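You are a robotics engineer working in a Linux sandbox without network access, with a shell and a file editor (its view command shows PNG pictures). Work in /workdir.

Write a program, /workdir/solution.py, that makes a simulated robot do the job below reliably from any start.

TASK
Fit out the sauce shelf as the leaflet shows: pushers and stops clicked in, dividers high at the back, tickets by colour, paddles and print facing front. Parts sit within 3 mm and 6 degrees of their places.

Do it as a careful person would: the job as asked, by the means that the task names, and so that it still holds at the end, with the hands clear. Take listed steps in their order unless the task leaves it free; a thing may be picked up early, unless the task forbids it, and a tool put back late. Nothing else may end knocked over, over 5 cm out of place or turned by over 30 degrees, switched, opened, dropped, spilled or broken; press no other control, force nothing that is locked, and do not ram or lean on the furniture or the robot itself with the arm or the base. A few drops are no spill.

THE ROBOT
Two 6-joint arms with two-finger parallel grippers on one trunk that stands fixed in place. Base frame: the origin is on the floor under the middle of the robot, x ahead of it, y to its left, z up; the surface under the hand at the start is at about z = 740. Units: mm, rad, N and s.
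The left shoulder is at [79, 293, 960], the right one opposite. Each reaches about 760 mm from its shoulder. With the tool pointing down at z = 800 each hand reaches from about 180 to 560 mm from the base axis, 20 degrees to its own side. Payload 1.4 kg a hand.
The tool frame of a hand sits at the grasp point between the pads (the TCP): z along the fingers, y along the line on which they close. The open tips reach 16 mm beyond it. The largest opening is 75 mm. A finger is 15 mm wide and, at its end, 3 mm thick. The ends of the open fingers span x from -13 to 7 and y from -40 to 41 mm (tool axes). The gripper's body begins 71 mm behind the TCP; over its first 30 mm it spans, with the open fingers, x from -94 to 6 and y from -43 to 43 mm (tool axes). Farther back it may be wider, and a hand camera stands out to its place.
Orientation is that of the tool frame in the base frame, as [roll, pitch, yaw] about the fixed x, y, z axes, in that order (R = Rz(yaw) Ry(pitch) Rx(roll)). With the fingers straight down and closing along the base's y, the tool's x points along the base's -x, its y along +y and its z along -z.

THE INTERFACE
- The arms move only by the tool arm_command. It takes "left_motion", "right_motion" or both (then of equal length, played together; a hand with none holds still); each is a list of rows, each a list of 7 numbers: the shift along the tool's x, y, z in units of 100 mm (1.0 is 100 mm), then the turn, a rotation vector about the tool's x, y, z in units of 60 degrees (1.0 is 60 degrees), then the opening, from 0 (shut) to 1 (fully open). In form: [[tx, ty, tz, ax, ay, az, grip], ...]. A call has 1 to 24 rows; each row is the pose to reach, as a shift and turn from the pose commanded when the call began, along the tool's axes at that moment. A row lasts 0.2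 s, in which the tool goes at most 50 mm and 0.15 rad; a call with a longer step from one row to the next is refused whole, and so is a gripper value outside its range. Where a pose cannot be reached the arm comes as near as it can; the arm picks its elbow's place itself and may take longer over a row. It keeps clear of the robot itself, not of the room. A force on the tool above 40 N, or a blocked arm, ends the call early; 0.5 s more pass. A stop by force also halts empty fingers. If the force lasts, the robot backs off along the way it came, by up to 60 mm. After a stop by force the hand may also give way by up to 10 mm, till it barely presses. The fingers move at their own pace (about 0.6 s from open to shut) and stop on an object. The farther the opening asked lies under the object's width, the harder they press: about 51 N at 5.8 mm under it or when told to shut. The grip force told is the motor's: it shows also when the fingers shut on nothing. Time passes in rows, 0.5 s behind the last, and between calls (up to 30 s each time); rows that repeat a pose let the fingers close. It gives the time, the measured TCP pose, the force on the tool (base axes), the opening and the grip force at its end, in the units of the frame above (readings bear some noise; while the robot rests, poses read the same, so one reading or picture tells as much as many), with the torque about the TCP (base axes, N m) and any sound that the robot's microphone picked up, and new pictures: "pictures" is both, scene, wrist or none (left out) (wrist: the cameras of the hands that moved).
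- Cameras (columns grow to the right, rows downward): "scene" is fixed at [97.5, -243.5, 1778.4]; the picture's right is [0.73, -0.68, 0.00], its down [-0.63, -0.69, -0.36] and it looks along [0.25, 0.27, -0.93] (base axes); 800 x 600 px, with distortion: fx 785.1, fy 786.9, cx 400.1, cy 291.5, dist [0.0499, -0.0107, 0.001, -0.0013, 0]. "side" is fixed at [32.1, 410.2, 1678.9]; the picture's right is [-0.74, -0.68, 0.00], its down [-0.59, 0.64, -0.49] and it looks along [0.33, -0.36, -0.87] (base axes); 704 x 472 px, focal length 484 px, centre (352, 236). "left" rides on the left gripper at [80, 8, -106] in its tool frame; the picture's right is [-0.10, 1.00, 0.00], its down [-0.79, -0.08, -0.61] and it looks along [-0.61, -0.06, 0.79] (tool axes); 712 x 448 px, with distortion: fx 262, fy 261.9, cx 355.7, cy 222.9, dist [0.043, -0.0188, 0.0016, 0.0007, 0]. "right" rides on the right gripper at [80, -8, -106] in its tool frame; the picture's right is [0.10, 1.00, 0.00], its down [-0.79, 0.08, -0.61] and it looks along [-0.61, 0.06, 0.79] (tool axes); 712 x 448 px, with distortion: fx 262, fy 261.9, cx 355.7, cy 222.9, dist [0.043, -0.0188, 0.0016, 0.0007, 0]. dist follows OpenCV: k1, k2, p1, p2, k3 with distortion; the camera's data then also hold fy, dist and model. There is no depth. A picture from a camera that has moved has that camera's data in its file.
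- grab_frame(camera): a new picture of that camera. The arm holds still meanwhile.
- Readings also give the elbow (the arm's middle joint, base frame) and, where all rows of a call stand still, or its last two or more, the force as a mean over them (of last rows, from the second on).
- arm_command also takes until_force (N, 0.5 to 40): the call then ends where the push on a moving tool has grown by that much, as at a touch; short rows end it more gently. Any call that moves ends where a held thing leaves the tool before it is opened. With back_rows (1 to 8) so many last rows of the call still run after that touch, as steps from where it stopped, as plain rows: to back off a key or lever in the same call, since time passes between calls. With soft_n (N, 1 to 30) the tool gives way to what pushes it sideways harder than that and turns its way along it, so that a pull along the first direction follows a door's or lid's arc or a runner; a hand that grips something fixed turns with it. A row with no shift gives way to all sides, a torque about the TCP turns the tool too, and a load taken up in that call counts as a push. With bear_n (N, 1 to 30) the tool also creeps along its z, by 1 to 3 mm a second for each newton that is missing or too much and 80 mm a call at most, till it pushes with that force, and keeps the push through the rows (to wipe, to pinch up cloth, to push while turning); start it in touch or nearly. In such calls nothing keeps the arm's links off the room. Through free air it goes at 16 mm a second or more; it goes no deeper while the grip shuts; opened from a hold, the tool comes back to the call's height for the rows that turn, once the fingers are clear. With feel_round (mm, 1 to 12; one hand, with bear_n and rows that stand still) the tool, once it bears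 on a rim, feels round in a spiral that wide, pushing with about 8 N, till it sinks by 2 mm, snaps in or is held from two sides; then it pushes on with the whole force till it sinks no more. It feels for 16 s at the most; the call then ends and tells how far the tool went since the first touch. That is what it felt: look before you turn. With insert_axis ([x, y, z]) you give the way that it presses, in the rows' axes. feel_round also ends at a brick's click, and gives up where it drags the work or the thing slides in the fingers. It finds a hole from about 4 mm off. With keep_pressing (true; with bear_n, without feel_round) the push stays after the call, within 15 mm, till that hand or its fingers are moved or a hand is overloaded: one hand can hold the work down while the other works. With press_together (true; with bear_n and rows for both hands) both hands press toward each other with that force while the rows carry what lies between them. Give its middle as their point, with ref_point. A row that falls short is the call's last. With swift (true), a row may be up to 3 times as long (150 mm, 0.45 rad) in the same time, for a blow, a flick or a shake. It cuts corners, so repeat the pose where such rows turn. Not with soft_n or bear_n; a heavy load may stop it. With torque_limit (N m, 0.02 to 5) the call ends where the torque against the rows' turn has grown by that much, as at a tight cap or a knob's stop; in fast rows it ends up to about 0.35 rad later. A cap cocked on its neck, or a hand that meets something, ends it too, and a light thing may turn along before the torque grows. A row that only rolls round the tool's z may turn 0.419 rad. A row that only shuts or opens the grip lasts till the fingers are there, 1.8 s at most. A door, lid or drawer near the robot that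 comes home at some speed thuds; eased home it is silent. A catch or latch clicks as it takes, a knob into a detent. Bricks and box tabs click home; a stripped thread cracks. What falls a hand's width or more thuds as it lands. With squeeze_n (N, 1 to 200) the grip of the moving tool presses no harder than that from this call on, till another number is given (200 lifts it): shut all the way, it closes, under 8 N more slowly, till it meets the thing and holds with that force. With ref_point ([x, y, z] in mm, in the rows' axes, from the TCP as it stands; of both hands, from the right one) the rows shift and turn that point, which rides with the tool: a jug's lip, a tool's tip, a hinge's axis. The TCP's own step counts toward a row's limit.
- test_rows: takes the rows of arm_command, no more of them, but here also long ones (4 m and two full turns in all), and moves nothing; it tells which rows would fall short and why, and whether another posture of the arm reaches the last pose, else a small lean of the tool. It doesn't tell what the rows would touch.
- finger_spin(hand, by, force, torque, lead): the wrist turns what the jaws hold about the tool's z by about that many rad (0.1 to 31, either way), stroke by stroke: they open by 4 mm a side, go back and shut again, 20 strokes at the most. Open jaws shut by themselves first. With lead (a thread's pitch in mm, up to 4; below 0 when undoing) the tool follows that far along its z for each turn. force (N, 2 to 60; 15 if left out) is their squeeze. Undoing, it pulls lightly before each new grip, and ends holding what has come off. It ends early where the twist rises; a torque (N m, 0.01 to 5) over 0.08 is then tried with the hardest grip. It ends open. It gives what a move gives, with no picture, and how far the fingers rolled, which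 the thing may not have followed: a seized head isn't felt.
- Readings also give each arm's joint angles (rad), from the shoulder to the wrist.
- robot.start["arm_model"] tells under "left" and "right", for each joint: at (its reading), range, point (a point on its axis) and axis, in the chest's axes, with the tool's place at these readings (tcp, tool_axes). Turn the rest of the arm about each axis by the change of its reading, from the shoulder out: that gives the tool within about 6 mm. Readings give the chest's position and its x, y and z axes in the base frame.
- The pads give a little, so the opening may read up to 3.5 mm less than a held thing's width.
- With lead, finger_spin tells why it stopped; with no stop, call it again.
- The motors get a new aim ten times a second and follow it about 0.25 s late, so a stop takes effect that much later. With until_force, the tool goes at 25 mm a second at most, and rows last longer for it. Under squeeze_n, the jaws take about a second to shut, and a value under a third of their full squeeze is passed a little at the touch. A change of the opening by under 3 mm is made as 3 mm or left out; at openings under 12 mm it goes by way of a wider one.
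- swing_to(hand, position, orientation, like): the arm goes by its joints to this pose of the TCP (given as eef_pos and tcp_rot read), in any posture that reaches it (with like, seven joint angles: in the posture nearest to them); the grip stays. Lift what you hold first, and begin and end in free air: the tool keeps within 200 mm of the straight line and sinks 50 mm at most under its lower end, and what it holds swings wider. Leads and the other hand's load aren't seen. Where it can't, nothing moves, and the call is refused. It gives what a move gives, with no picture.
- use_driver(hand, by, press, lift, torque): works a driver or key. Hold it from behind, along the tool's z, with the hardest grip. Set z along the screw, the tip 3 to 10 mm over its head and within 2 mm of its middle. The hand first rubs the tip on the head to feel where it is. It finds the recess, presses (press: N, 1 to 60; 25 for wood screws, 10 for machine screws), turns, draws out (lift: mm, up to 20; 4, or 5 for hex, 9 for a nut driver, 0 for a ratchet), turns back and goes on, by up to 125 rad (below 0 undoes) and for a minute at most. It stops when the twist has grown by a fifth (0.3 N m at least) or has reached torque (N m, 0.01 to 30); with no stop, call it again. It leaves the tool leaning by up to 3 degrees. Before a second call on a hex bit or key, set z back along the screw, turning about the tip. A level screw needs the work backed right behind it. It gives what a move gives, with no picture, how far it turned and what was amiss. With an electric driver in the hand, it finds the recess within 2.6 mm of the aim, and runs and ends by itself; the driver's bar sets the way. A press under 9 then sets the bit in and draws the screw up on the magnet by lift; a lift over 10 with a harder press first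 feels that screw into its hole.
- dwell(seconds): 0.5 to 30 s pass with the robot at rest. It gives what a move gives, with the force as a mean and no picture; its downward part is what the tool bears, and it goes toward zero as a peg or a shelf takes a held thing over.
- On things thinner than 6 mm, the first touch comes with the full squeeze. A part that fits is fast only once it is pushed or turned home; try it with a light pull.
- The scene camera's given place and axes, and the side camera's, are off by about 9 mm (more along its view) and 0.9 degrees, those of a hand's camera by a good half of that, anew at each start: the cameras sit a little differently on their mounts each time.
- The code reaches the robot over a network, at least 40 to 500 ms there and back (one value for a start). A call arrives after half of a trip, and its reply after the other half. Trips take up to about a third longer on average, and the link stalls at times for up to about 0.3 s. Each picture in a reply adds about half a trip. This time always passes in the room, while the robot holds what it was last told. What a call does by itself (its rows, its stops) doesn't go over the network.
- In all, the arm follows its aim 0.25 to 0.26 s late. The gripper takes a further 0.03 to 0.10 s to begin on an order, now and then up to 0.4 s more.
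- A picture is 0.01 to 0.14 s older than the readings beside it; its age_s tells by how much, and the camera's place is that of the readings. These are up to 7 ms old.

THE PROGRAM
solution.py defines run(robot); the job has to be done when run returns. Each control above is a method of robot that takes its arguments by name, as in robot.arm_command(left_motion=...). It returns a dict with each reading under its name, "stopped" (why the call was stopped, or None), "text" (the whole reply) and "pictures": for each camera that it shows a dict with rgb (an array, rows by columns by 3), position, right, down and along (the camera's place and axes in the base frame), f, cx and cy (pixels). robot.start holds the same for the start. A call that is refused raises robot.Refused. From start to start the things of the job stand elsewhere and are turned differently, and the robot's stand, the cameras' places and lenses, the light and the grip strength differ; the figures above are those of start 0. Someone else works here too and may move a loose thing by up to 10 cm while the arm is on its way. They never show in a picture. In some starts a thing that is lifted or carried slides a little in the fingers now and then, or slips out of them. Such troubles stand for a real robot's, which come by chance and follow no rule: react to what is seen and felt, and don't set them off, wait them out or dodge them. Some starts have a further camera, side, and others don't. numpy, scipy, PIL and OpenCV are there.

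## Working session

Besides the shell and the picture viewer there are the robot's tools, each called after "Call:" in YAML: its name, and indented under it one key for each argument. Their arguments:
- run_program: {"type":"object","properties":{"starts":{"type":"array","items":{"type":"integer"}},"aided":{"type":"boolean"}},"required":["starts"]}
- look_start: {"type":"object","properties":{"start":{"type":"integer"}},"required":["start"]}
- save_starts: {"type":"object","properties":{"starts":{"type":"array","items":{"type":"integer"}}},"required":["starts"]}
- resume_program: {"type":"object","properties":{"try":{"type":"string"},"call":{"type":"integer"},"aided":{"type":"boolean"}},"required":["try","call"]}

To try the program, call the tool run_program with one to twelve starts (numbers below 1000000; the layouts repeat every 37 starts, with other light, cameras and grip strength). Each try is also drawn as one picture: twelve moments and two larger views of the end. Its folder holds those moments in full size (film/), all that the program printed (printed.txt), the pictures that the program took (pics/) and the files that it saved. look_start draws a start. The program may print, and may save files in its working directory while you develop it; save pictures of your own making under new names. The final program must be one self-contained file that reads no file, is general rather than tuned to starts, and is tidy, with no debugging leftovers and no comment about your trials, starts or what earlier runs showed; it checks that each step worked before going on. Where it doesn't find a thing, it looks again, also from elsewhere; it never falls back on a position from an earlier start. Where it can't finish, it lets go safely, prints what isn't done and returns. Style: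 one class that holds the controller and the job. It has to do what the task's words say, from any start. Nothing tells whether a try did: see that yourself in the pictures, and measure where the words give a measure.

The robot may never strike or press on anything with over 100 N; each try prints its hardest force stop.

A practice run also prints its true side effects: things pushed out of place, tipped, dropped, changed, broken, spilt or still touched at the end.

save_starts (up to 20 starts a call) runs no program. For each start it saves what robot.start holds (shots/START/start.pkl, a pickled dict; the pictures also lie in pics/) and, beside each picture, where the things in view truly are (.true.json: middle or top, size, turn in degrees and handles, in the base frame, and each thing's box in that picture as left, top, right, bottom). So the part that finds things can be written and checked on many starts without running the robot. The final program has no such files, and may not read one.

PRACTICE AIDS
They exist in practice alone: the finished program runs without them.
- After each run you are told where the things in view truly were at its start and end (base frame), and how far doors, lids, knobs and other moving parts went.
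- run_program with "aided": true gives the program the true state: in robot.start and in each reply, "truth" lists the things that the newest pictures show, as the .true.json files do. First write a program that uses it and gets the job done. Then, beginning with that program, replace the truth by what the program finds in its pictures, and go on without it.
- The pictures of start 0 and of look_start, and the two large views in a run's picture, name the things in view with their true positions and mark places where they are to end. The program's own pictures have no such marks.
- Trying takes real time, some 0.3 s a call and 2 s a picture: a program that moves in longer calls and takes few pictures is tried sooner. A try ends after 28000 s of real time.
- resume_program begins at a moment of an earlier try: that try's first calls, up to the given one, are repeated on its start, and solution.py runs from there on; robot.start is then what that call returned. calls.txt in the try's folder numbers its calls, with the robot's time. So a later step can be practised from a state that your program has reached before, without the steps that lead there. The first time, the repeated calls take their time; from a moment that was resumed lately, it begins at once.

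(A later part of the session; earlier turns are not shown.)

```bash
cd /workdir && ls && ls dev tmp runs && cat dev/kin.py dev/base.py
```

```text
dev
pics
runs
shots
solution.py
start0
tmp
dev:
base.py
cam.py
e1.py
e2.py
e3.py
e4.py
e5.py
e6.py
kin.py
mont.py
vis.py

runs:
003_start29
004_start0
005_start0
006_start0
007_start0
008_start0
009_start14
009_start6

tmp:
a.png
b.png
c004.pkl
c004b.pkl
cal.pkl
fi.pkl
m0.png
m1.png
m2.png
r5.pkl
sh.pkl
summ.py
t1.py
t10.py
t11.py
t2.py
t3.py
t4.py
t5.py
t6.py
t7.py
t8.py
t9.py
import numpy as np, cv2, pickle, time
from scipy.spatial.transform import Rotation as Rot

def rotv(v):
    return cv2.Rodrigues(np.asarray(v, float).reshape(3, 1))[0]
def logr(R):
    return Rot.from_matrix(R).as_rotvec()
def pose(R=None, p=(0, 0, 0)):
    T = np.eye(4)
    if R is not None: T[:3, :3] = R
    T[:3, 3] = p
    return T
def inv(T):
    return pose(T[:3, :3].T, -T[:3, :3].T @ T[:3, 3])
def rx(d): return rotv([np.radians(d), 0, 0])
def ry(d): return rotv([0, np.radians(d), 0])
def rz(d): return rotv([0, 0, np.radians(d)])
DOWN = np.diag([-1., 1., -1.])
def tool_R(yaw=0, pitch=0, roll=0):
    """pitch>0: fingers point forward (away from the camera side)"""
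    return rz(yaw) @ rx(roll) @ ry(-pitch) @ DOWN
J = [0, 1, 3, 4, 5, 6]
class Kin:
    def __init__(s, start, side):
        m = start['arm_model'][side]
        s.at = np.array(m['at'])[J]; s.rng = np.array(m['range'])[J]
        s.pt = np.array(m['point'])[J] + [0, 0, 960.]
        s.ax = np.array(m['axis'])[J]; s.ax /= np.linalg.norm(s.ax, axis=1)[:, None]
        U, _, V = np.linalg.svd(np.array(m['tool_axes']).T)
        s.T0 = pose(U @ V, np.array(m['tcp']) + [0, 0, 960.])
    def fk(s, q, full=False):
        T = np.eye(4); P = []; A = []
        for i in range(6):
            P.append(T[:3, :3] @ s.pt[i] + T[:3, 3]); A.append(T[:3, :3] @ s.ax[i])
            R = rotv(s.ax[i] * (q[i] - s.at[i]))
            T = T @ pose(R, s.pt[i] - R @ s.pt[i])
        T = T @ s.T0
        if not full: return T
        P = np.array(P); A = np.array(A)
        return T, np.vstack([np.cross(A, T[:3, 3] - P).T, A.T]), P
    def ik(s, T, q=None, n=60):
        q = np.array(s.at if q is None else q, float)
        W = np.array([1, 1, 1, 200, 200, 200.])
        for _ in range(n):
            F, Jm, _ = s.fk(q, True)
            e = np.r_[T[:3, 3] - F[:3, 3], logr(T[:3, :3] @ F[:3, :3].T)] * W
            if np.linalg.norm(e) < .02: break
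            A = Jm * W[:, None]
            dq = np.linalg.solve(A.T @ A + 20 * np.eye(6), A.T @ e)
            q = np.clip(q + dq * min(1, .3 / np.abs(dq).max()), s.rng[:, 0], s.rng[:, 1])
        return q, np.linalg.norm(e)
def read_T(r, side):
    return pose(Rot.from_euler('xyz', r[side + '_tcp_rot']).as_matrix(), r[side + '_eef_pos'])
def read_q(r, side):
    return np.array(r[side + '_joint angles'])[J]
def cam_T(p):
    U, _, V = np.linalg.svd(np.array([p['right'], p['down'], p['along']]).T)
    return pose(U @ V, p['position'])
np.set_printoptions(precision=2, suppress=True, linewidth=200)
class Rig:
    def __init__(s, robot):
        s.robot = robot; s.r = robot.start; s.log = [('start', robot.start, None)]
        s.kin = {k: Kin(robot.start, k) for k in ('left', 'right')} if 'arm_model' in robot.start else None
        s.cmd = {k: read_T(s.r, k) for k in ('left', 'right')}
        s.grip = {k: 1.0 for k in ('left', 'right')}
    def rows(s, side, Ts, tag='', **kw):
        C = inv(s.cmd[side]); rows = []
        for T in Ts:
            D = C @ T
            rows.append([*map(float, D[:3, 3] / 100), *map(float, logr(D[:3, :3]) / (np.pi / 3)), s.grip[side]])
        s.r = s.robot.arm_command(**{side + '_motion': rows}, **kw)
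        s.cmd[side] = Ts[-1].copy()
        if s.r['stopped']:
            print('STOP', s.r['stopped']); s.cmd[side] = read_T(s.r, side)
        s.log.append((tag, s.r, (side, s.cmd[side].copy())))
        return s.r
    def go(s, side, T, step=40, tag='', hold=0, **kw):
        A = s.cmd[side]; w = logr(A[:3, :3].T @ T[:3, :3]); d = T[:3, 3] - A[:3, 3]
        n = int(max(np.linalg.norm(d) / step, np.linalg.norm(w) / .13)) + 1
        Ts = [pose(A[:3, :3] @ rotv(w * k / n), A[:3, 3] + d * k / n) for k in range(1, n + 1)] + [T] * hold
        while len(Ts) > 24:
            s.rows(side, Ts[:24]); Ts = Ts[24:]
        return s.rows(side, Ts, tag, **kw)
    def snap(s, side, T, tag):
        s.go(side, T, hold=1, tag=tag, pictures='wrist')
        D = read_T(s.r, side)
        print(tag, 't', s.r['t'], D[:3, 3] - T[:3, 3], np.degrees(logr(D[:3, :3] @ T[:3, :3].T)), s.r[side + '_contact_force'])
    def save(s):
        pickle.dump(s.log, open('log.pkl', 'wb'))
```

```bash
cd /workdir && cat dev/vis.py dev/cam.py dev/mont.py tmp/summ.py
```

```text
from cam import *
from types import SimpleNamespace as NS

def prism(poly, axis, lo, hi, r=0., step=3., tag=0):
    """convex polygon (in the two other axes, cyclic order) extruded along axis"""
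    poly = np.array(poly, float); oth = [a for a in range(3) if a != axis]
    V = np.zeros((len(poly), 3)); V[:, oth] = poly
    e = np.eye(3)[axis]; c = V.mean(0); n = len(V)
    N = []
    for i in range(n):
        m = np.cross(V[(i + 1) % n] - V[i], e); m /= np.linalg.norm(m)
        N.append(m if m @ (V[i] - c) > 0 else -m)
    planes = [[*N[i], N[i] @ V[i]] for i in range(n)] + [[*e, hi], [*-e, -lo]]
    E = []
    for i in range(n):
        a, b = V[i], V[(i + 1) % n]
        E += [(a + e * hi, b + e * hi, N[i], e, r, tag), (a + e * lo, b + e * lo, N[i], -e, r, tag), (a + e * lo, a + e * hi, N[i], N[i - 1], r, tag)]
    return np.array(planes), E
def box(x0, x1, y0, y1, z0, z1, r=0., tag=0):
    return prism([(x0, y0), (x1, y0), (x1, y1), (x0, y1)], 2, z0, z1, r, tag=tag)
def mark(x, y, lx, ly, z, tag=1, sides=(0,1,2,3)):
    """flat rectangle; 'out' points into it (away from the body's colour)"""
    P = np.array([(x - lx / 2, y - ly / 2, z), (x + lx / 2, y - ly / 2, z), (x + lx / 2, y + ly / 2, z), (x - lx / 2, y + ly / 2, z)])
    I = np.array([(0, 1, 0), (-1, 0, 0), (0, -1, 0), (1, 0, 0.)])
    return None, [(P[i], P[(i + 1) % 4], I[i], I[i], 0, tag) for i in sides]
def shape(items, step=3., counts=None):
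    S = NS(solids=[p for p, _ in items if p is not None]); rows = []; cs=[]
    k=0
    for _, E in items:
        for a, b, n1, n2, r, tag in E:
            L = np.linalg.norm(b - a); m = max(r, .8)
            n = counts[k] if counts else max(2, int((L - 2 * m) / step)); cs.append(n)
            for t in (m + (np.arange(n) + .5) / n * (L - 2 * m)):
                rows.append([*(a + (b - a) / L * t), *((b - a) / L), *n1, *n2, r, tag, k])
            k+=1
    A = np.array(rows); S.counts=cs
    S.p, S.d, S.n1, S.n2, S.r, S.tag, S.edge = A[:, :3], A[:, 3:6], A[:, 6:9], A[:, 9:12], A[:, 12], A[:, 13].astype(int), A[:,14].astype(int)
    cs = (S.n1 * S.n2).sum(1); S.flat = cs > .9999
    S.core = S.p - (S.n1 + S.n2) * (S.r / (1 + cs))[:, None]
    return S
def blocked(solids, eye, P, grow=-.15):
    hit = np.zeros(len(P), bool); D = P - eye
    for pl in solids:
        num = pl[:, 3] + grow - pl[:, :3] @ eye; den = D @ pl[:, :3].T
        den[np.abs(den) < 1e-9] = 1e-9
        t = num / den
        hit |= np.maximum(np.where(den < 0, t, -1).max(1), 0) < np.minimum(np.where(den > 0, t, 2).min(1), 1)
    return hit
def outline(S, eye, idx=None):
    v = S.p - eye; v /= np.linalg.norm(v, axis=1)[:, None]
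    m = np.cross(S.d, v); m /= np.linalg.norm(m, axis=1)[:, None] + 1e-9
    m *= np.sign((m * (S.n1 + S.n2)).sum(1))[:, None]
    P = S.core + m * S.r[:, None]
    if idx is None:
        ok = S.flat | (((S.n1 * v).sum(1) * (S.n2 * v).sum(1)) < 0)
        idx = np.nonzero(ok)[0]
        idx = idx[~blocked(S.solids, eye, S.p[idx])]
        far = eye + (S.p[idx] + m[idx] * 1.0 - eye) * 3
        idx = idx[S.flat[idx] | (S.tag[idx] >= 2) | ~blocked(S.solids, eye, far, 0)]
    m[S.tag == 3] *= -1
    return idx, P[idx], m[idx]
def normals(p, C, P, d, m):
    uv = proj(p, C, P); t = proj(p, C, P + d * .5) - uv; t /= np.linalg.norm(t, axis=1)[:, None] + 1e-9
    n = np.stack([-t[:, 1], t[:, 0]], 1); n *= np.sign(((proj(p, C, P + m * .5) - uv) * n).sum(1))[:, None]
    return uv, n
def search(F, uv, n, R, sign):
    """F float image (h,w) or (h,w,3); sign +1: F falls outward; 0: any"""
    s = np.arange(-R - 1.5, R + 1.51, .5); t = np.stack([-n[:, 1], n[:, 0]], 1); prof = 0
    for k in (-1, 0, 1):
        Q = (uv[:, None] + n[:, None] * s[None, :, None] + k * t[:, None]).astype(np.float32)
        prof = prof + cv2.remap(F, Q[..., 0], Q[..., 1], cv2.INTER_LINEAR, borderMode=cv2.BORDER_REPLICATE) / 3
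    g = (prof[:, :-4] - prof[:, 4:]) / 2; s = s[2:-2]
    g = np.linalg.norm(g, axis=2) if g.ndim == 3 else g * sign if sign else np.abs(g)
    peak = (g[:, 1:-1] >= g[:, :-2]) & (g[:, 1:-1] > g[:, 2:])
    sc = np.where(peak, g[:, 1:-1], 0) * np.exp(-.5 * (s[1:-1] / R) ** 2)
    j = sc.argmax(1) + 1; i = np.arange(len(uv))
    a, b, c = g[i, j - 1], g[i, j], g[i, j + 1]
    return s[j] + .25 * np.clip((a - c) / np.minimum(a - 2 * b + c, -1e-6), -1, 1), np.where(peak[i, j - 1], b, 0)
def inside(p, C, P, uv, mask=None):
    h, w = p['rgb'].shape[:2]; Y = (P - C[:3, 3]) @ C[:3, :3]
    ok = (Y[:, 2] > 15) & (uv[:, 0] > 4) & (uv[:, 0] < w - 5) & (uv[:, 1] > 4) & (uv[:, 1] < h - 5)
    if mask is not None:
        ok &= mask[np.clip(uv[:, 1], 0, h - 1).astype(int), np.clip(uv[:, 0], 0, w - 1).astype(int)] == 0
    return ok
def fit_cam(p, F, S, C, mask=None, Rs=(12, 8, 5, 3, 2, 2), sign=1):
    for R in Rs:
        idx, P, m = outline(S, C[:3, 3]); uv, n = normals(p, C, P, S.d[idx], m)
        ok = inside(p, C, P, uv, mask); P, uv, n = P[ok], uv[ok], n[ok]
        if len(P) < 20: return C, 0, 9
        off, g = search(F, uv, n, R, sign); tgt = uv + n * off[:, None]; w0 = np.clip(g / 12, 0, 1)
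        for it in range(4):
            u = proj(p, C, P); e = ((tgt - u) * n).sum(1)
            Jm = np.stack([((proj(p, C @ dpose(d * 1e-3), P) - u) * n).sum(1) / 1e-3 for d in np.eye(6)], 1)
            w = w0 / (1 + (e / (R / 4 if it else R)) ** 2) ** 2
            C = C @ dpose(np.linalg.solve((Jm.T * w) @ Jm + np.eye(6) * .05, (Jm.T * w) @ e))
    inl = (np.abs(e) < 1) & (w0 > .4)
    return C, inl.mean(), e[inl].std()
def dpose(x): return pose(rotv(np.radians(x[3:])), x[:3])
def white(p): return cv2.GaussianBlur(p['rgb'].astype(np.float32), (0, 0), .6).min(2)
def coarse(p, F, S, C, mask, deg=6):
    idx, P, m = outline(S, C[:3, 3]); G = cv2.GaussianBlur(F, (0, 0), 2.5)
    gx, gy = cv2.Sobel(G, -1, 1, 0) / 8, cv2.Sobel(G, -1, 0, 1) / 8; h, w = F.shape
    uv, n = normals(p, C, P, S.d[idx], m); out = []
    for a in np.arange(-deg, deg + .1, .8):
        for b in np.arange(-deg, deg + .1, .8):
            for c in np.arange(-deg, deg + .1, 2):
                D = C @ dpose(np.array([0, 0, 0, a, b, c])); u = proj(p, D, P); ok = inside(p, D, P, u, mask)
                x, y = u[ok].astype(int).T
                out.append((np.clip(-(gx[y, x] * n[ok, 0] + gy[y, x] * n[ok, 1]), -5, 8).sum(), D))
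    out.sort(key=lambda t: -t[0])
    return max((fit_cam(p, F, S, D, mask) for _, D in out[:40:4]), key=lambda t: t[1])
def draw(p, items, s=2, crop=None, gam=1.):
    im = cv2.resize((255*(p['rgb'][:, :, ::-1]/255.)**gam).astype(np.uint8), None, fx=s, fy=s, interpolation=cv2.INTER_CUBIC); U=[]
    for S, C in items:
        idx, P, m = outline(S, C[:3, 3]); uv = proj(p, C, P); uv = uv[inside(p, C, P, uv)]; U.append(uv)
        for u in (uv + .5) * s - .5: cv2.circle(im, (int(u[0] * 8), int(u[1] * 8)), 8, (255, 0, 255), -1, cv2.LINE_AA, 3)
    if crop:
        c = (U[0].min(0) + U[0].max(0)) / 2 * s
        im = cv2.getRectSubPix(im, crop, (float(int(c[0]))+.5, float(int(c[1]))+.5))
    return im[::-1, ::-1].copy()
def handmask(side):
    m = np.zeros((448, 712), np.uint8)
    poly = {'left': [(150, 0), (110, 95), (165, 185), (290, 275), (285, 115), (365, 110), (365,70),(420, 70), (428, 262), (590, 105), (520, 0)],
            'right': [(210, 0), (155, 115), (295, 258), (303, 90), (360, 90), (365, 122), (432, 125), (425, 270), (565, 175), (600, 100), (540, 0)]}[side]
    cv2.fillPoly(m, [np.array(poly)], 1)
    return m[::-1, ::-1].copy()
SH = dict(top=20., top2=20., deck=8., lane=12., lr=1.1, stud=21.4, sr=1.5, sx=48., sw=13.4, pitch=88., lw=40.3, dx=93., dl=20.8, dw=5.8, hx=101., hw=10.8, px=-79., pl=60.8, pw=5.8, tx=-106., tl=56.8, tw=5.8, fr=-70., br=78., r=1.2)
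def lane(g, y):
    pl, E = box(g.fr, g.br, y - g.lw / 2, y + g.lw / 2, g.deck, g.lane, g.lr, tag=3)
    return pl, [e for e in E if abs(e[0][0] - e[1][0]) > 50]
def shelf(g=SH, counts=None):
    g = NS(**g); it = [box(-115, 115, -150, 150, 0, g.deck, g.r), box(-115, g.fr, -150, 150, 4, g.top), box(g.br, 115, -150, 150, 4, g.top2)]
    for k in (-1, 0, 1):
        y = k * g.pitch
        it += [lane(g, y), mark(g.px, y, g.pw, g.pl, g.top), mark(g.tx, y, g.tw, g.tl, g.top),
               box(g.sx - g.sw / 2, g.sx + g.sw / 2, y - g.sw / 2, y + g.sw / 2, g.lane-g.sr, g.stud, g.sr, tag=2)]
        if k: it.append(mark(g.hx, y, g.hw, g.hw, g.top2))
    for k in (-1.5, -.5, .5, 1.5):
        it += [mark(x, k * g.pitch, g.dl, g.dw, g.top if x<0 else g.top2) for x in (-g.dx, g.dx)]
    return shape(it, 3., counts)

def bundle(make, g, free, views, feat, Rs=(5,4,3,2,2,2), fixcam=False, sign=1, bias=True, prior=.01):
    """views: list of [p, C, mask]"""
    g=dict(g); Fs=[feat(v[0]) for v in views]; b=np.zeros(len(views))
    for R in Rs:
        S=make(g); Sd=[make({**g,k:g[k]+.01},S.counts) for k in free]
        n=len(free)+7*len(views); H=np.eye(n)*prior; r=np.zeros(n); st=[]
        for i,(p,C,mask) in enumerate(views):
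            idx,P,m=outline(S,C[:3,3]); uv,nn=normals(p,C,P,S.d[idx],m); ok=inside(p,C,P,uv,mask); idx,P,uv,nn=idx[ok],P[ok],uv[ok],nn[ok]
            if len(P)==0: continue
            e,gr=search(Fs[i],uv,nn,R,sign); e=e-b[i]; w=np.clip(gr/12,0,1)/(1+(e/(R/3))**2)**2
            A=np.zeros((len(e),n))
            for j,s2 in enumerate(Sd): A[:,j]=((proj(p,C,outline(s2,C[:3,3],idx)[1])-uv)*nn).sum(1)/.01
            o=len(free)+7*i
            if not fixcam:
              for j,d in enumerate(np.eye(6)): A[:,o+j]=((proj(p,C@dpose(d*1e-3),P)-uv)*nn).sum(1)/1e-3
            A[:,o+6]=1 if bias else 0; H[o+6,o+6]+=5
            H+=(A.T*w)@A; r+=(A.T*w)@e; inl=(np.abs(e)<1)&(gr>5); st.append('%.2f/%.2f'%(inl.mean(),e[inl].std()))
        x=np.linalg.solve(H,r)
        for j,k in enumerate(free): g[k]+=x[j]
        for i,v in enumerate(views): o=len(free)+7*i; v[1]=v[1]@dpose(x[o:o+6]); b[i]+=x[o+6]
    sd=np.sqrt(np.diag(np.linalg.inv(H)))*.3
    print(*st); print('bias',b); print(', '.join('%s=%.2f(%.2f)'%(k,g[k],sd[j]) for j,k in enumerate(free)))
    return g
PU = dict(pt=5., bw=17., bh=16., cx=13., ch=44., cw=17., ct=4., r=1.5, rb=.3, kr=12., kx=-1., kz=29., kw=11.)
def pusher(g=PU, counts=None):
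    g = NS(**g); f = -22 + g.pt
    it = [box(-22, f, -26, 26, 0, 58, g.r), box(f - 2, 17, -g.bw, g.bw, 0, g.bh, g.rb), box(f - 2, g.cx, g.cw - g.ct, g.cw, g.bh - 3, g.ch, g.r), box(f - 2, g.cx, -g.cw, g.ct - g.cw, g.bh - 3, g.ch, g.r)]
    a = np.arange(12) * np.pi / 6
    it.append((prism(np.c_[g.kx + g.kr * np.cos(a), g.kz + g.kr * np.sin(a)], 1, -g.kw, g.kw)[0], []))
    return shape(it, 1.5, counts)
def dark(p): return -cv2.GaussianBlur(p['rgb'][:, :, 1].astype(np.float32), (0, 0), .6)
def colour(p): return cv2.GaussianBlur(p['rgb'].astype(np.float32), (0, 0), .6)
def pusher_T(t):
    c = np.array(t['centre'])
    R = rz(t['yaw'] + 90) @ (ry(-90) if t['tilt'] else np.eye(3))
    return pose(R, c - R @ [-2.5, 0, 29])
RR = dict(x0=-85., x1=85., y0=-88., y1=88., h=12., r=1., sy=48., ty=-48., pr=.7, sh=52., th=36.)
def rackR(g=RR, counts=None):
    g = NS(**g); it = [box(g.x0, g.x1, g.y0, g.y1, 0, g.h, g.r)]
    for x in (-60, 0, 60):
        it += [box(x - 2.5, x + 2.5, g.sy - 30, g.sy + 30, g.h, g.sh, g.pr, 2), box(x - 2.5, x + 2.5, g.ty - 28, g.ty + 28, g.h, g.th, g.pr, 2)]
    return shape(it, 2, counts)
RL = dict(x0=-115., x1=115., y0=-25., y1=195., h=12., r=1., pr=1., f=35., k=55., sh=80., ly=88., lw=10., hr=1.5, st=10., dh=69., hh=120.)
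def rackL(g=RL, counts=None):
    g = NS(**g); it = [box(g.x0, g.x1, g.y0, g.y1, 0, g.h, g.r)]
    for y in (0, 42, 84, 126):
        it.append(prism([(-104, g.h), (104, g.h), (104, g.dh), (g.k, g.dh), (-104, g.f)], 1, y - 2.5, y + 2.5, g.pr, tag=2))
    it.append(box(-100, 100, 172 - g.st / 2, 172 + g.st / 2, g.sh, g.hh, g.hr, 2))
    it += [box(x - g.lw / 2, x + g.lw / 2, 172 - g.lw / 2, 172 + g.lw / 2, 0, g.sh + 3, g.hr, 2) for x in (-g.ly, g.ly)]
    return shape(it, 3, counts)
FI = dict(xf=4., zt=16., t0=1., t1=4., z1=-3., t2=20., z2=-48., w0=7., z0=15., w1=38., z3=-15., w2=70., z4=-48., i1=1., i2=2.)
def fingers(gap, g=FI, counts=None):
    g = NS(**g); E = []; h = gap / 2
    for s in (-1, 1):
        o = [(g.xf, h + g.t0, g.zt), (g.xf, h + g.t1, g.z1), (g.xf, h + g.t2, g.z2)]
        b = [(g.xf - g.w0, h, g.z0), (g.xf - g.w1, h + g.i1, g.z3), (g.xf - g.w2, h + g.i2, g.z4)]
        for line, n in ((o, (0, s, 0)), (b, (0, -s, 0)), ([(g.xf, h - .8, g.zt), (g.xf, h + 1.6, g.zt)], (0, 0, 1))):
            if line is b and gap < 28: continue
            P = np.array(line) * [1, s, 1]; n = np.array(n, float)
            E += [(P[i], P[i + 1], n, n, 0, 1) for i in range(len(P) - 1)]
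    return shape([(None, E)], 1.2, counts)
from kin import *
from mont import load,pic
np.set_printoptions(precision=2,suppress=True,linewidth=180)
def Kd(p):
    return np.array([[p['f'],0,p['cx']],[0,p.get('fy',p['f']),p['cy']],[0,0,1.]]), np.array(p.get('dist',np.zeros(5)),float)
def proj(p,C,X):
    """C: cam pose in the frame of X"""
    Y=(np.asarray(X,float)-C[:3,3])@C[:3,:3]
    K,d=Kd(p); z=np.maximum(Y[...,2],1e-3); x=Y[...,0]/z; y=Y[...,1]/z; r2=np.minimum(x*x+y*y,3.2)
    k=1+d[0]*r2+d[1]*r2*r2
    return np.stack([K[0,0]*(x*k+2*d[2]*x*y+d[3]*(r2+2*x*x))+K[0,2],K[1,1]*(y*k+d[2]*(r2+2*y*y)+2*d[3]*x*y)+K[1,2]],-1)
def rect(p,C,z,x0,x1,y0,y1,s):
    xs=np.arange(x1,x0,-1/s); ys=np.arange(y1,y0,-1/s)
    X=np.stack([*np.meshgrid(xs,ys,indexing='ij'),np.full((len(xs),len(ys)),z)],-1)
    uv=proj(p,C,X).astype(np.float32)
    return cv2.remap(p['rgb'],uv[...,0],uv[...,1],cv2.INTER_CUBIC)[:,:,::-1].copy()
def grid(im,x1,y1,s,step=10):
    for k in range(0,im.shape[0],int(step*s)):
        cv2.line(im,(0,k),(12,k),(255,0,255),1); cv2.putText(im,'%d'%(x1-k/s),(12,k+4),0,.35,(255,0,255),1)
    for k in range(0,im.shape[1],int(step*s)):
        cv2.line(im,(k,0),(k,12),(255,0,255),1); cv2.putText(im,'%d'%(y1-k/s),(k-10,24),0,.35,(255,0,255),1)
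    return im
def zoom(p,u0,u1,v0,v1,s):
    """upright picture crop; coordinates of the upright picture"""
    im=p['rgb'][::-1,::-1,::-1][v0:v1,u0:u1]
    return cv2.resize(im,None,fx=s,fy=s,interpolation=cv2.INTER_CUBIC)
import pickle,sys,cv2,numpy as np,glob
def load(run):
    f=glob.glob(f'/workdir/runs/{run}*/**/log.pkl',recursive=True)[0]
    return pickle.load(open(f,'rb'))
def pic(L,tag):
    for t,r,c in L:
        if t==tag and r['pictures']: return r['pictures'][c[0]],r,c
if __name__=='__main__':
    L=load(sys.argv[1]); ims=[]
    for t in sys.argv[2:]:
        im=pic(L,t)[0]['rgb'][::-1,::-1,::-1].copy(); cv2.putText(im,t,(5,20),0,.7,(0,255,255),2); ims.append(im)
    if len(ims)%2: ims.append(ims[0]*0)
    cv2.imwrite('/workdir/tmp/a.png',np.vstack([np.hstack(ims[i:i+2]) for i in range(0,len(ims),2)]))
import pickle,json,glob,numpy as np
def truth(i):
    T={}
    for f in glob.glob(f'shots/{i}/pics/*.true.json'):
        for t in json.load(open(f))['things']:
            T[(t['name'],tuple(t.get('centre',t.get('top',[0]))))]=t
    return list(T.values())
if __name__=='__main__':
  for i in range(40):
    s=pickle.load(open(f'shots/{i}/start.pkl','rb'))
    T=truth(i)
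    def g(n): return [t for t in T if n in t['name']]
    f=lambda t:'(%d,%d|%d%s)'%(t['centre'][0],t['centre'][1],t['yaw'],'T%d'%t['tilt'] if t['tilt'] else '')
    print(i,'sh',*map(f,g('shelf')),g('pusher')[0]['foot_top_z'][0],'div',len(g('divider')),f(g('divider')[0]),'hd',*map(f,g('header')),'st',len(g('stop')),f(g('stop')[1]),'tk',f(g('ticket')[0]),'pu',*map(f,g('pusher')),len(s['pictures']))
  print(set((t['name'],tuple(t['size'])) for i in range(40) for t in truth(i)))
```

View /workdir/start0/pics/000_scene.png

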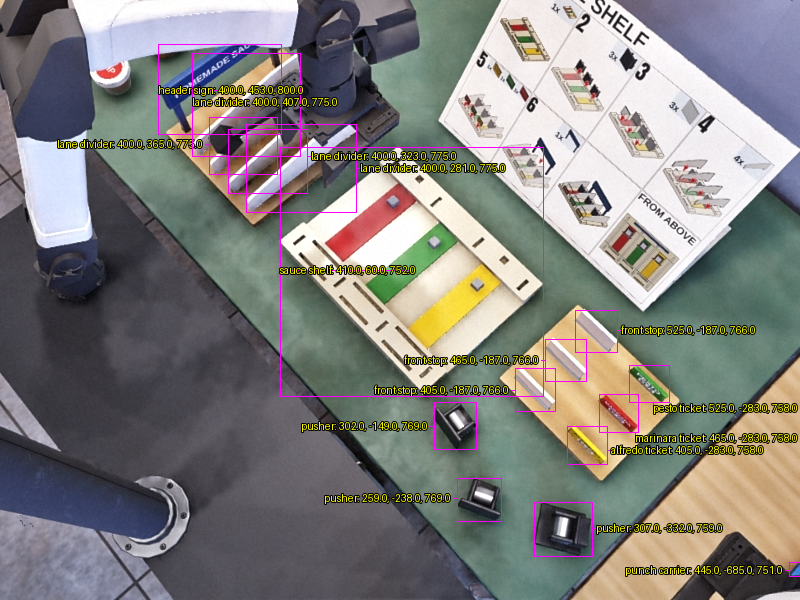

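```bash
cd /workdir && python tmp/summ.py; cat tmp/t10.py; cat dev/e5.py dev/e6.py
```

```text
0 sh (410,60|-90) 740.0 div 4 (400,281|-90) hd (400,453|0) st 3 (465,-187|-90) tk (465,-283|-90) pu (302,-149|-97) (259,-238|-63) (307,-332|-147T90) 4
1 sh 740.0 div 4 (500,281|-90) hd (500,453|0) st 3 (565,-187|-90) tk (565,-283|-90) pu (386,-157|121T90) (372,-251|-88) (403,-326|-110) 4
2 sh (460,110|-90) 740.0 div 4 (450,331|-90) hd (450,503|0) st 3 (515,-137|-90) tk (515,-233|-90) pu (288,-72|-71) (298,-174|-70) (379,-219|-63) 4
3 sh (510,60|-90) 740.0 div 4 (500,281|-90) hd (500,453|0) st 3 (565,-187|-90) tk (565,-283|-90) pu (424,-159|161T90) (417,-240|-99) (380,-331|-110) 4
4 sh 740.0 div 4 (500,181|-90) hd (500,353|0) st 3 (565,-287|-90) tk (565,-383|-90) pu (352,-209|-75) (357,-345|34T90) (427,-435|82T90) 4
5 sh 740.0 div 4 (550,231|-90) hd (550,403|0) st 3 (615,-237|-90) tk (615,-333|-90) pu (414,-197|-105) (485,-198|-72) (488,-335|-91) 4
6 sh (410,10|-90) 740.0 div 4 (400,231|-90) hd (400,403|0) st 3 (465,-237|-90) tk (465,-333|-90) pu (330,-209|-90) (241,-276|-105) (248,-380|-110) 4
7 sh (510,60|-90) 740.0 div 4 (500,281|-90) hd (500,453|0) st 3 (565,-187|-90) tk (565,-283|-90) pu (375,-144|-79) (357,-228|179T90) (358,-324|-117) 4
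8 sh (410,-90|-90) (678,-25|-94) 740.0 div 4 (400,131|-90) hd (400,303|0) st 3 (465,-337|-90) tk (465,-433|-90) pu (242,-247|-69) (271,-371|-101) (347,-456|-76) 4
9 sh (410,60|-90) 740.0 div 4 (400,281|-90) hd (400,453|0) st 3 (465,-187|-90) tk (465,-283|-90) pu (297,-154|-97) (297,-242|-119) (274,-328|169T90) 4
10 sh 740.0 div 4 (550,231|-90) hd (550,403|0) st 3 (615,-237|-90) tk (615,-333|-90) pu (453,-185|-93) (476,-284|-107) (471,-389|-71) 4
11 sh 740.0 div 4 (550,131|-90) hd (550,303|0) st 3 (615,-337|-90) tk (615,-433|-90) pu (474,-315|-75) (418,-397|-123) (476,-479|-85) 4
12 sh 740.0 div 4 (550,231|-90) hd (550,403|0) st 3 (615,-237|-90) tk (615,-333|-90) pu (408,-203|-89) (461,-287|44T90) (413,-380|-95) 4
13 sh (460,110|-90) 740.0 div 4 (450,331|-90) hd (450,503|0) st 3 (515,-137|-90) tk (515,-233|-90) pu (375,-90|-89) (321,-170|-14T90) (336,-261|112T90) 4
14 sh 740.0 div 4 (450,181|-90) hd (450,353|0) st 3 (515,-287|-90) tk (515,-383|-90) pu (332,-239|-93) (376,-326|-92) (319,-422|-79) 4
15 sh 740.0 div 4 (450,181|-90) hd (450,353|0) st 3 (515,-287|-90) tk (515,-383|-90) pu (388,-265|-78) (303,-348|-75) (347,-436|-137T90) 4
16 sh 740.0 div 4 (550,181|-90) hd (550,353|0) st 3 (615,-287|-90) tk (615,-383|-90) pu (496,-258|-86) (396,-279|-84) (453,-382|28T90) 4
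17 sh 740.0 div 4 (450,131|-90) hd (450,303|0) st 3 (515,-337|-90) tk (515,-433|-90) pu (295,-256|-86) (312,-347|-67) (347,-471|-110) 4
18 sh (410,60|-90) 740.0 div 4 (400,281|-90) hd (400,453|0) st 3 (465,-187|-90) tk (465,-283|-90) pu (326,-165|-51T90) (251,-257|84T90) (337,-335|-59) 4
19 sh (510,60|-90) 740.0 div 4 (500,281|-90) hd (500,453|0) st 3 (565,-187|-90) tk (565,-283|-90) pu (372,-153|-94) (405,-225|-82) (362,-301|176T90) 4
20 sh (460,60|-90) 740.0 div 4 (450,281|-90) hd (450,453|0) st 3 (515,-187|-90) tk (515,-283|-90) pu (302,-104|-74) (384,-169|-74) (348,-301|128T90) 4
21 sh (510,60|-90) 740.0 div 4 (500,281|-90) hd (500,453|0) st 3 (565,-187|-90) tk (565,-283|-90) pu (361,-161|112T90) (387,-253|-89) (420,-346|-85) 4
22 sh 740.0 div 4 (450,181|-90) hd (450,353|0) st 3 (515,-287|-90) tk (515,-383|-90) pu (294,-253|-65) (390,-316|-90) (290,-429|-105) 4
23 sh 740.0 div 4 (450,181|-90) hd (450,353|0) st 3 (515,-287|-90) tk (515,-383|-90) pu (297,-216|-74) (346,-294|-68) (374,-419|-124) 4
24 sh (460,60|-90) 740.0 div 4 (450,281|-90) hd (450,453|0) st 3 (515,-187|-90) tk (515,-283|-90) pu (376,-150|-116) (307,-149|-81) (365,-306|-103T90) 4
25 sh 740.0 div 4 (450,131|-90) hd (450,303|0) st 3 (515,-337|-90) tk (515,-433|-90) pu (352,-310|-70T90) (316,-397|-87) (315,-482|171T90) 4
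26 sh 740.0 div 4 (500,181|-90) hd (500,353|0) st 3 (565,-287|-90) tk (565,-383|-90) pu (343,-255|-62) (432,-275|-118) (357,-401|-75) 4
27 sh (460,10|-90) 740.0 div 4 (450,231|-90) hd (450,403|0) st 3 (515,-237|-90) tk (515,-333|-90) pu (310,-206|-168T90) (300,-289|-109) (357,-382|-87) 4
28 sh 740.0 div 4 (450,181|-90) hd (450,353|0) st 3 (515,-287|-90) tk (515,-383|-90) pu (361,-236|17T90) (306,-343|-67T90) (317,-431|-100) 4
29 sh 740.0 div 4 (550,231|-90) hd (550,403|0) st 3 (615,-237|-90) tk (615,-333|-90) pu (418,-218|24T90) (427,-302|-11T90) (457,-379|-105T90) 4
30 sh (460,60|-90) 740.0 div 4 (450,281|-90) hd (450,453|0) st 3 (515,-187|-90) tk (515,-283|-90) pu (364,-152|-98) (298,-259|-80) (375,-297|-106T90) 4
31 sh (510,-40|-90) 740.0 div 4 (500,181|-90) hd (500,353|0) st 3 (565,-287|-90) tk (565,-383|-90) pu (387,-245|-87) (357,-331|166T90) (343,-425|-79) 4
32 sh (510,10|-90) 740.0 div 4 (500,231|-90) hd (500,403|0) st 3 (565,-237|-90) tk (565,-333|-90) pu (394,-218|-97) (412,-298|-82) (337,-325|-96) 4
33 sh 740.0 div 4 (500,181|-90) hd (500,353|0) st 3 (565,-287|-90) tk (565,-383|-90) pu (384,-263|-112T90) (361,-338|-91) (398,-423|119T90) 4
34 sh 740.0 div 4 (450,131|-90) hd (450,303|0) st 3 (515,-337|-90) tk (515,-433|-90) pu (364,-306|-144T90) (341,-400|-91) (321,-484|44T90) 4
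35 sh (510,60|-90) 740.0 div 4 (500,281|-90) hd (500,453|0) st 3 (565,-187|-90) tk (565,-283|-90) pu (361,-159|-74) (429,-230|-92) (395,-314|-60) 4
36 sh 740.0 div 4 (500,181|-90) hd (500,353|0) st 3 (565,-287|-90) tk (565,-383|-90) pu (413,-248|14T90) (366,-332|-78) (377,-412|-113T90) 4
37 sh (410,60|-90) (703,-1|-91) 740.0 div 4 (400,281|-90) hd (400,453|0) st 3 (465,-187|-90) tk (465,-283|-90) pu (301,-149|-97) (259,-238|-63) (307,-332|-147T90) 4
38 sh 740.0 div 4 (500,281|-90) hd (500,453|0) st 3 (565,-187|-90) tk (565,-283|-90) pu (386,-157|121T90) (372,-250|-88) (403,-326|-110) 4
39 sh (460,110|-90) 740.0 div 4 (450,331|-90) hd (450,503|0) st 3 (515,-137|-90) tk (515,-233|-90) pu (288,-73|-72) (298,-174|-70) (379,-219|-63) 4
import sys,os; sys.path.insert(0,'dev')
from vis import *
from scipy.optimize import least_squares
S=shelf()
if not os.path.exists('tmp/cal.pkl'):
  out={}
  for run,c0 in (('009_start6',(410,10)),('009_start14',(460,-40))):
    L=load(run); W=pose(None,[*c0,740])
    for t,r,c in L[1:]:
        if t!='cal': continue
        p=r['pictures'][c[0]]; C,q,sd=coarse(p,white(p),S,inv(W)@cam_T(p),handmask(c[0]),8)
        out.setdefault((run,c[0]),[]).append((W@C,q,read_T(r,c[0]),read_q(r,c[0]),cam_T(p),c[1]))
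  pickle.dump(out,open('tmp/cal.pkl','wb'))
out=pickle.load(open('tmp/cal.pkl','rb')); st=pickle.load(open('shots/0/start.pkl','rb'))
def grav(K,q):
    T,Jm,P=K.fk(q,True); A=Jm[3:].T
    M=[((P[1]+P[2])/2,1.4,2),((P[2]+P[3])/2,.9,3),((P[3]+P[4])/2,.45,4),(T[:3,:3]@[-44,0,-160]+T[:3,3],.4,5),(T[:3,:3]@[-40,0,-95]+T[:3,3],.7,6)]
    return np.array([sum(np.cross(p-P[j],[0,0,-9.81e-3*m])@A[j] for p,m,n in M if j<n) for j in range(6)])
for (run,side),D in out.items():
    K=Kin(st,side);  D=[d for d in D if d[1]>.75]
    Q=[K.ik(d[2],d[3])[0] for d in D]; G=[grav(K,q) for q in Q]; X=inv(D[0][2])@D[0][4]
    SL=[np.clip((K.ik(d[5],q)[0]-q)/np.array([4.5,15,11,10,6,6])*1e3,-1,1) for d,q in zip(D,Q)]
    z=1e-3
    for name,sig in (('tool',[30]*6+[6]*3+[2]*3+[z,2,2,10,10,z]+[8]*3+[1]*3+[3]*3+[z]*6),('gain',[30]*6+[6]*3+[.5]*3+[z,2,2,10,10,z]+[8]*3+[1]*3+[3]*3+[15]*6),('gain-nobase',[30]*6+[6]*3+[.5]*3+[z,2,2,10,10,z]+[z]*6+[3]*3+[15]*6)):
        def res(x):
            o=[]
            for d,q,g,s in zip(D,Q,G,SL):
                C=dpose(x[18:24])@pose(None,[0,0,-900])@K.fk(q+(x[:6]+x[12:18]*g+s*np.r_[x[24],0,0,0,x[25:27]]+x[27:]*(q-[0,.5,1.5,.8,1.57,0]))*1e-3)@X@dpose(x[6:12]); C=pose(None,[0,0,900])@C; E=inv(C@inv(X))@d[0]@inv(X); o+=[*E[:3,3],*np.degrees(logr(E[:3,:3]))*4]
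            return np.r_[o,x/sig*.5]
        r=least_squares(res,np.zeros(33),loss='soft_l1',max_nfev=12); e=r.fun[:-33].reshape(-1,6)/[1,1,1,4,4,4]
        print(name,e.std(0),np.median(np.abs(e),0)*1.5,np.round(r.x,1) if name=='gain' else '')
def run(robot):
    g = Rig(robot)
    P = lambda x, y, z, yaw=0, pitch=0, roll=0: pose(tool_R(yaw, pitch, roll), [x, y, z])
    def test(side, Ts):
        C = inv(g.cmd[side]); rows = []
        for T in Ts:
            D = C @ T
            rows.append([*map(float, D[:3, 3] / 100), *map(float, logr(D[:3, :3]) / (np.pi / 3)), 1])
        return robot.test_rows(**{side + '_motion': rows})
    try:
        g.go('left', P(280, 440, 960)); g.go('right', P(330, -300, 900))
        for y in (-450, -150, 0):
            for z, pitch in ((780, 0), (780, 25), (780, 45), (830, 25), (860, 45), (900, 45)):
                r = test('right', [P(340 - 8 * k, y, z, 0, pitch) for k in range(24)])
                print(y, z, pitch, r['text'][:130].replace('\n', '|') if (y, z, pitch) != (-150, 780, 25) else r)
        K = g.kin['right']; KP = np.array([80, 80, 80, 10, 10, 10.]); g.grip['right'] = 0
        for T in (P(570, -110, 775, 0, 30), P(400, 16, 783, 0, 0), P(400, 16, 783, 0, 40)):
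            g.go('right', pose(T[:3, :3], T[:3, 3] + [0, 0, 100])); g.go('right', T)
            g.go('right', pose(T[:3, :3], T[:3, 3] - [0, 0, 26]), step=4)
            q = K.ik(read_T(g.r, 'right'), read_q(g.r, 'right'))[0]; Jm = K.fk(q, True)[1]
            f0 = 0
            for f in (2, 5, 10, 15, 20, 15, 10, 5, 2):
                g.rows('right', [K.fk(q + Jm[:3].T @ [0, 0, -a / 1000] / KP) for a in np.linspace(f0, f, 5)[1:].tolist() + [f, f]], 'press'); f0 = f
                print(f, g.r['right_eef_pos'], g.r['right_contact_force'], g.r['right_ft_torque'], np.round((read_q(g.r, 'right') - q) * 1000), g.cmd['right'][:3, 3], 'reach' in g.r['text'])
                if g.r['stopped']: break
            g.go('right', pose(T[:3, :3], T[:3, 3] + [0, 0, 100]))
    except Exception as e:
        import traceback; traceback.print_exc(); print(repr(e))
    g.save()
import re
def run(robot):
    g = Rig(robot); out = []
    P = lambda x, y, z, yaw=0, pitch=0, roll=0: pose(tool_R(yaw, pitch, roll), [x, y, z])
    def test(side, Ts):
        C = inv(g.cmd[side]); rows = []
        for T in Ts:
            D = C @ T
            rows.append([*map(float, D[:3, 3] / 100), *map(float, logr(D[:3, :3]) / (np.pi / 3)), 1])
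        m = re.search(r'short: row (\d+)', robot.test_rows(**{side + '_motion': rows})['text'])
        return int(m.group(1)) - 1 if m else 24
    try:
        d = [t for t in robot.start['truth'] if t['name'] == 'header sign'][0]['centre']; cx, cy = d[0] + 10, d[1] - 393
        g.go('left', P(280, 440, 960)); g.go('right', P(330, -300, 900))
        if cx < 420:
            for z in (770, 800, 840, 860, 870, 880):
                out.append(str((z, [(y, 230 - 7 * test('right', [P(230 - 7 * k + 131.5, y + 8, z - 18, 0, 45) for k in range(24)])) for y in (-400, -300, -260, -230, -200, -170, -100, 0)])))
        rng = np.random.default_rng(1)
        for side, s in (('right', -1), ('left', 1)):
            K = g.kin[side]; Ts = []
            while len(Ts) < 18:
                yaw, pitch = rng.uniform(-30, 90) * -s, rng.uniform(-15, 35)
                T = P(cx + rng.uniform(-90, 60), cy + rng.uniform(-100, 100), rng.uniform(850, 900), yaw, pitch, rng.uniform(-12, 12))
                q, e = K.ik(T)
                if e < 1 and q[2] > .35: Ts.append((yaw * -s, T))
            g.go(side, P(330, s * 150, 950))
            for k, (_, T) in enumerate(sorted(Ts, key=lambda t: t[0])): g.go(side, T, tag='cal', pictures='wrist')
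            g.go(side, P(330, s * 150, 950)); g.go(side, P(270, s * 450, 960))
    except Exception as e:
        import traceback; traceback.print_exc(); print(repr(e))
    print(*out, sep='\n')
    g.save()Traceback (most recent call last):
  File "/workdir/tmp/summ.py", line 15, in <module>
    print(set((t['name'],tuple(t['size'])) for i in range(40) for t in truth(i)))
          ~~~^^^^^^^^^^^^^^^^^^^^^^^^^^^^^^^^^^^^^^^^^^^^^^^^^^^^^^^^^^^^^^^^^^^
  File "/workdir/tmp/summ.py", line 15, in <genexpr>
    print(set((t['name'],tuple(t['size'])) for i in range(40) for t in truth(i)))
                               ~^^^^^^^^
KeyError: 'size'
```

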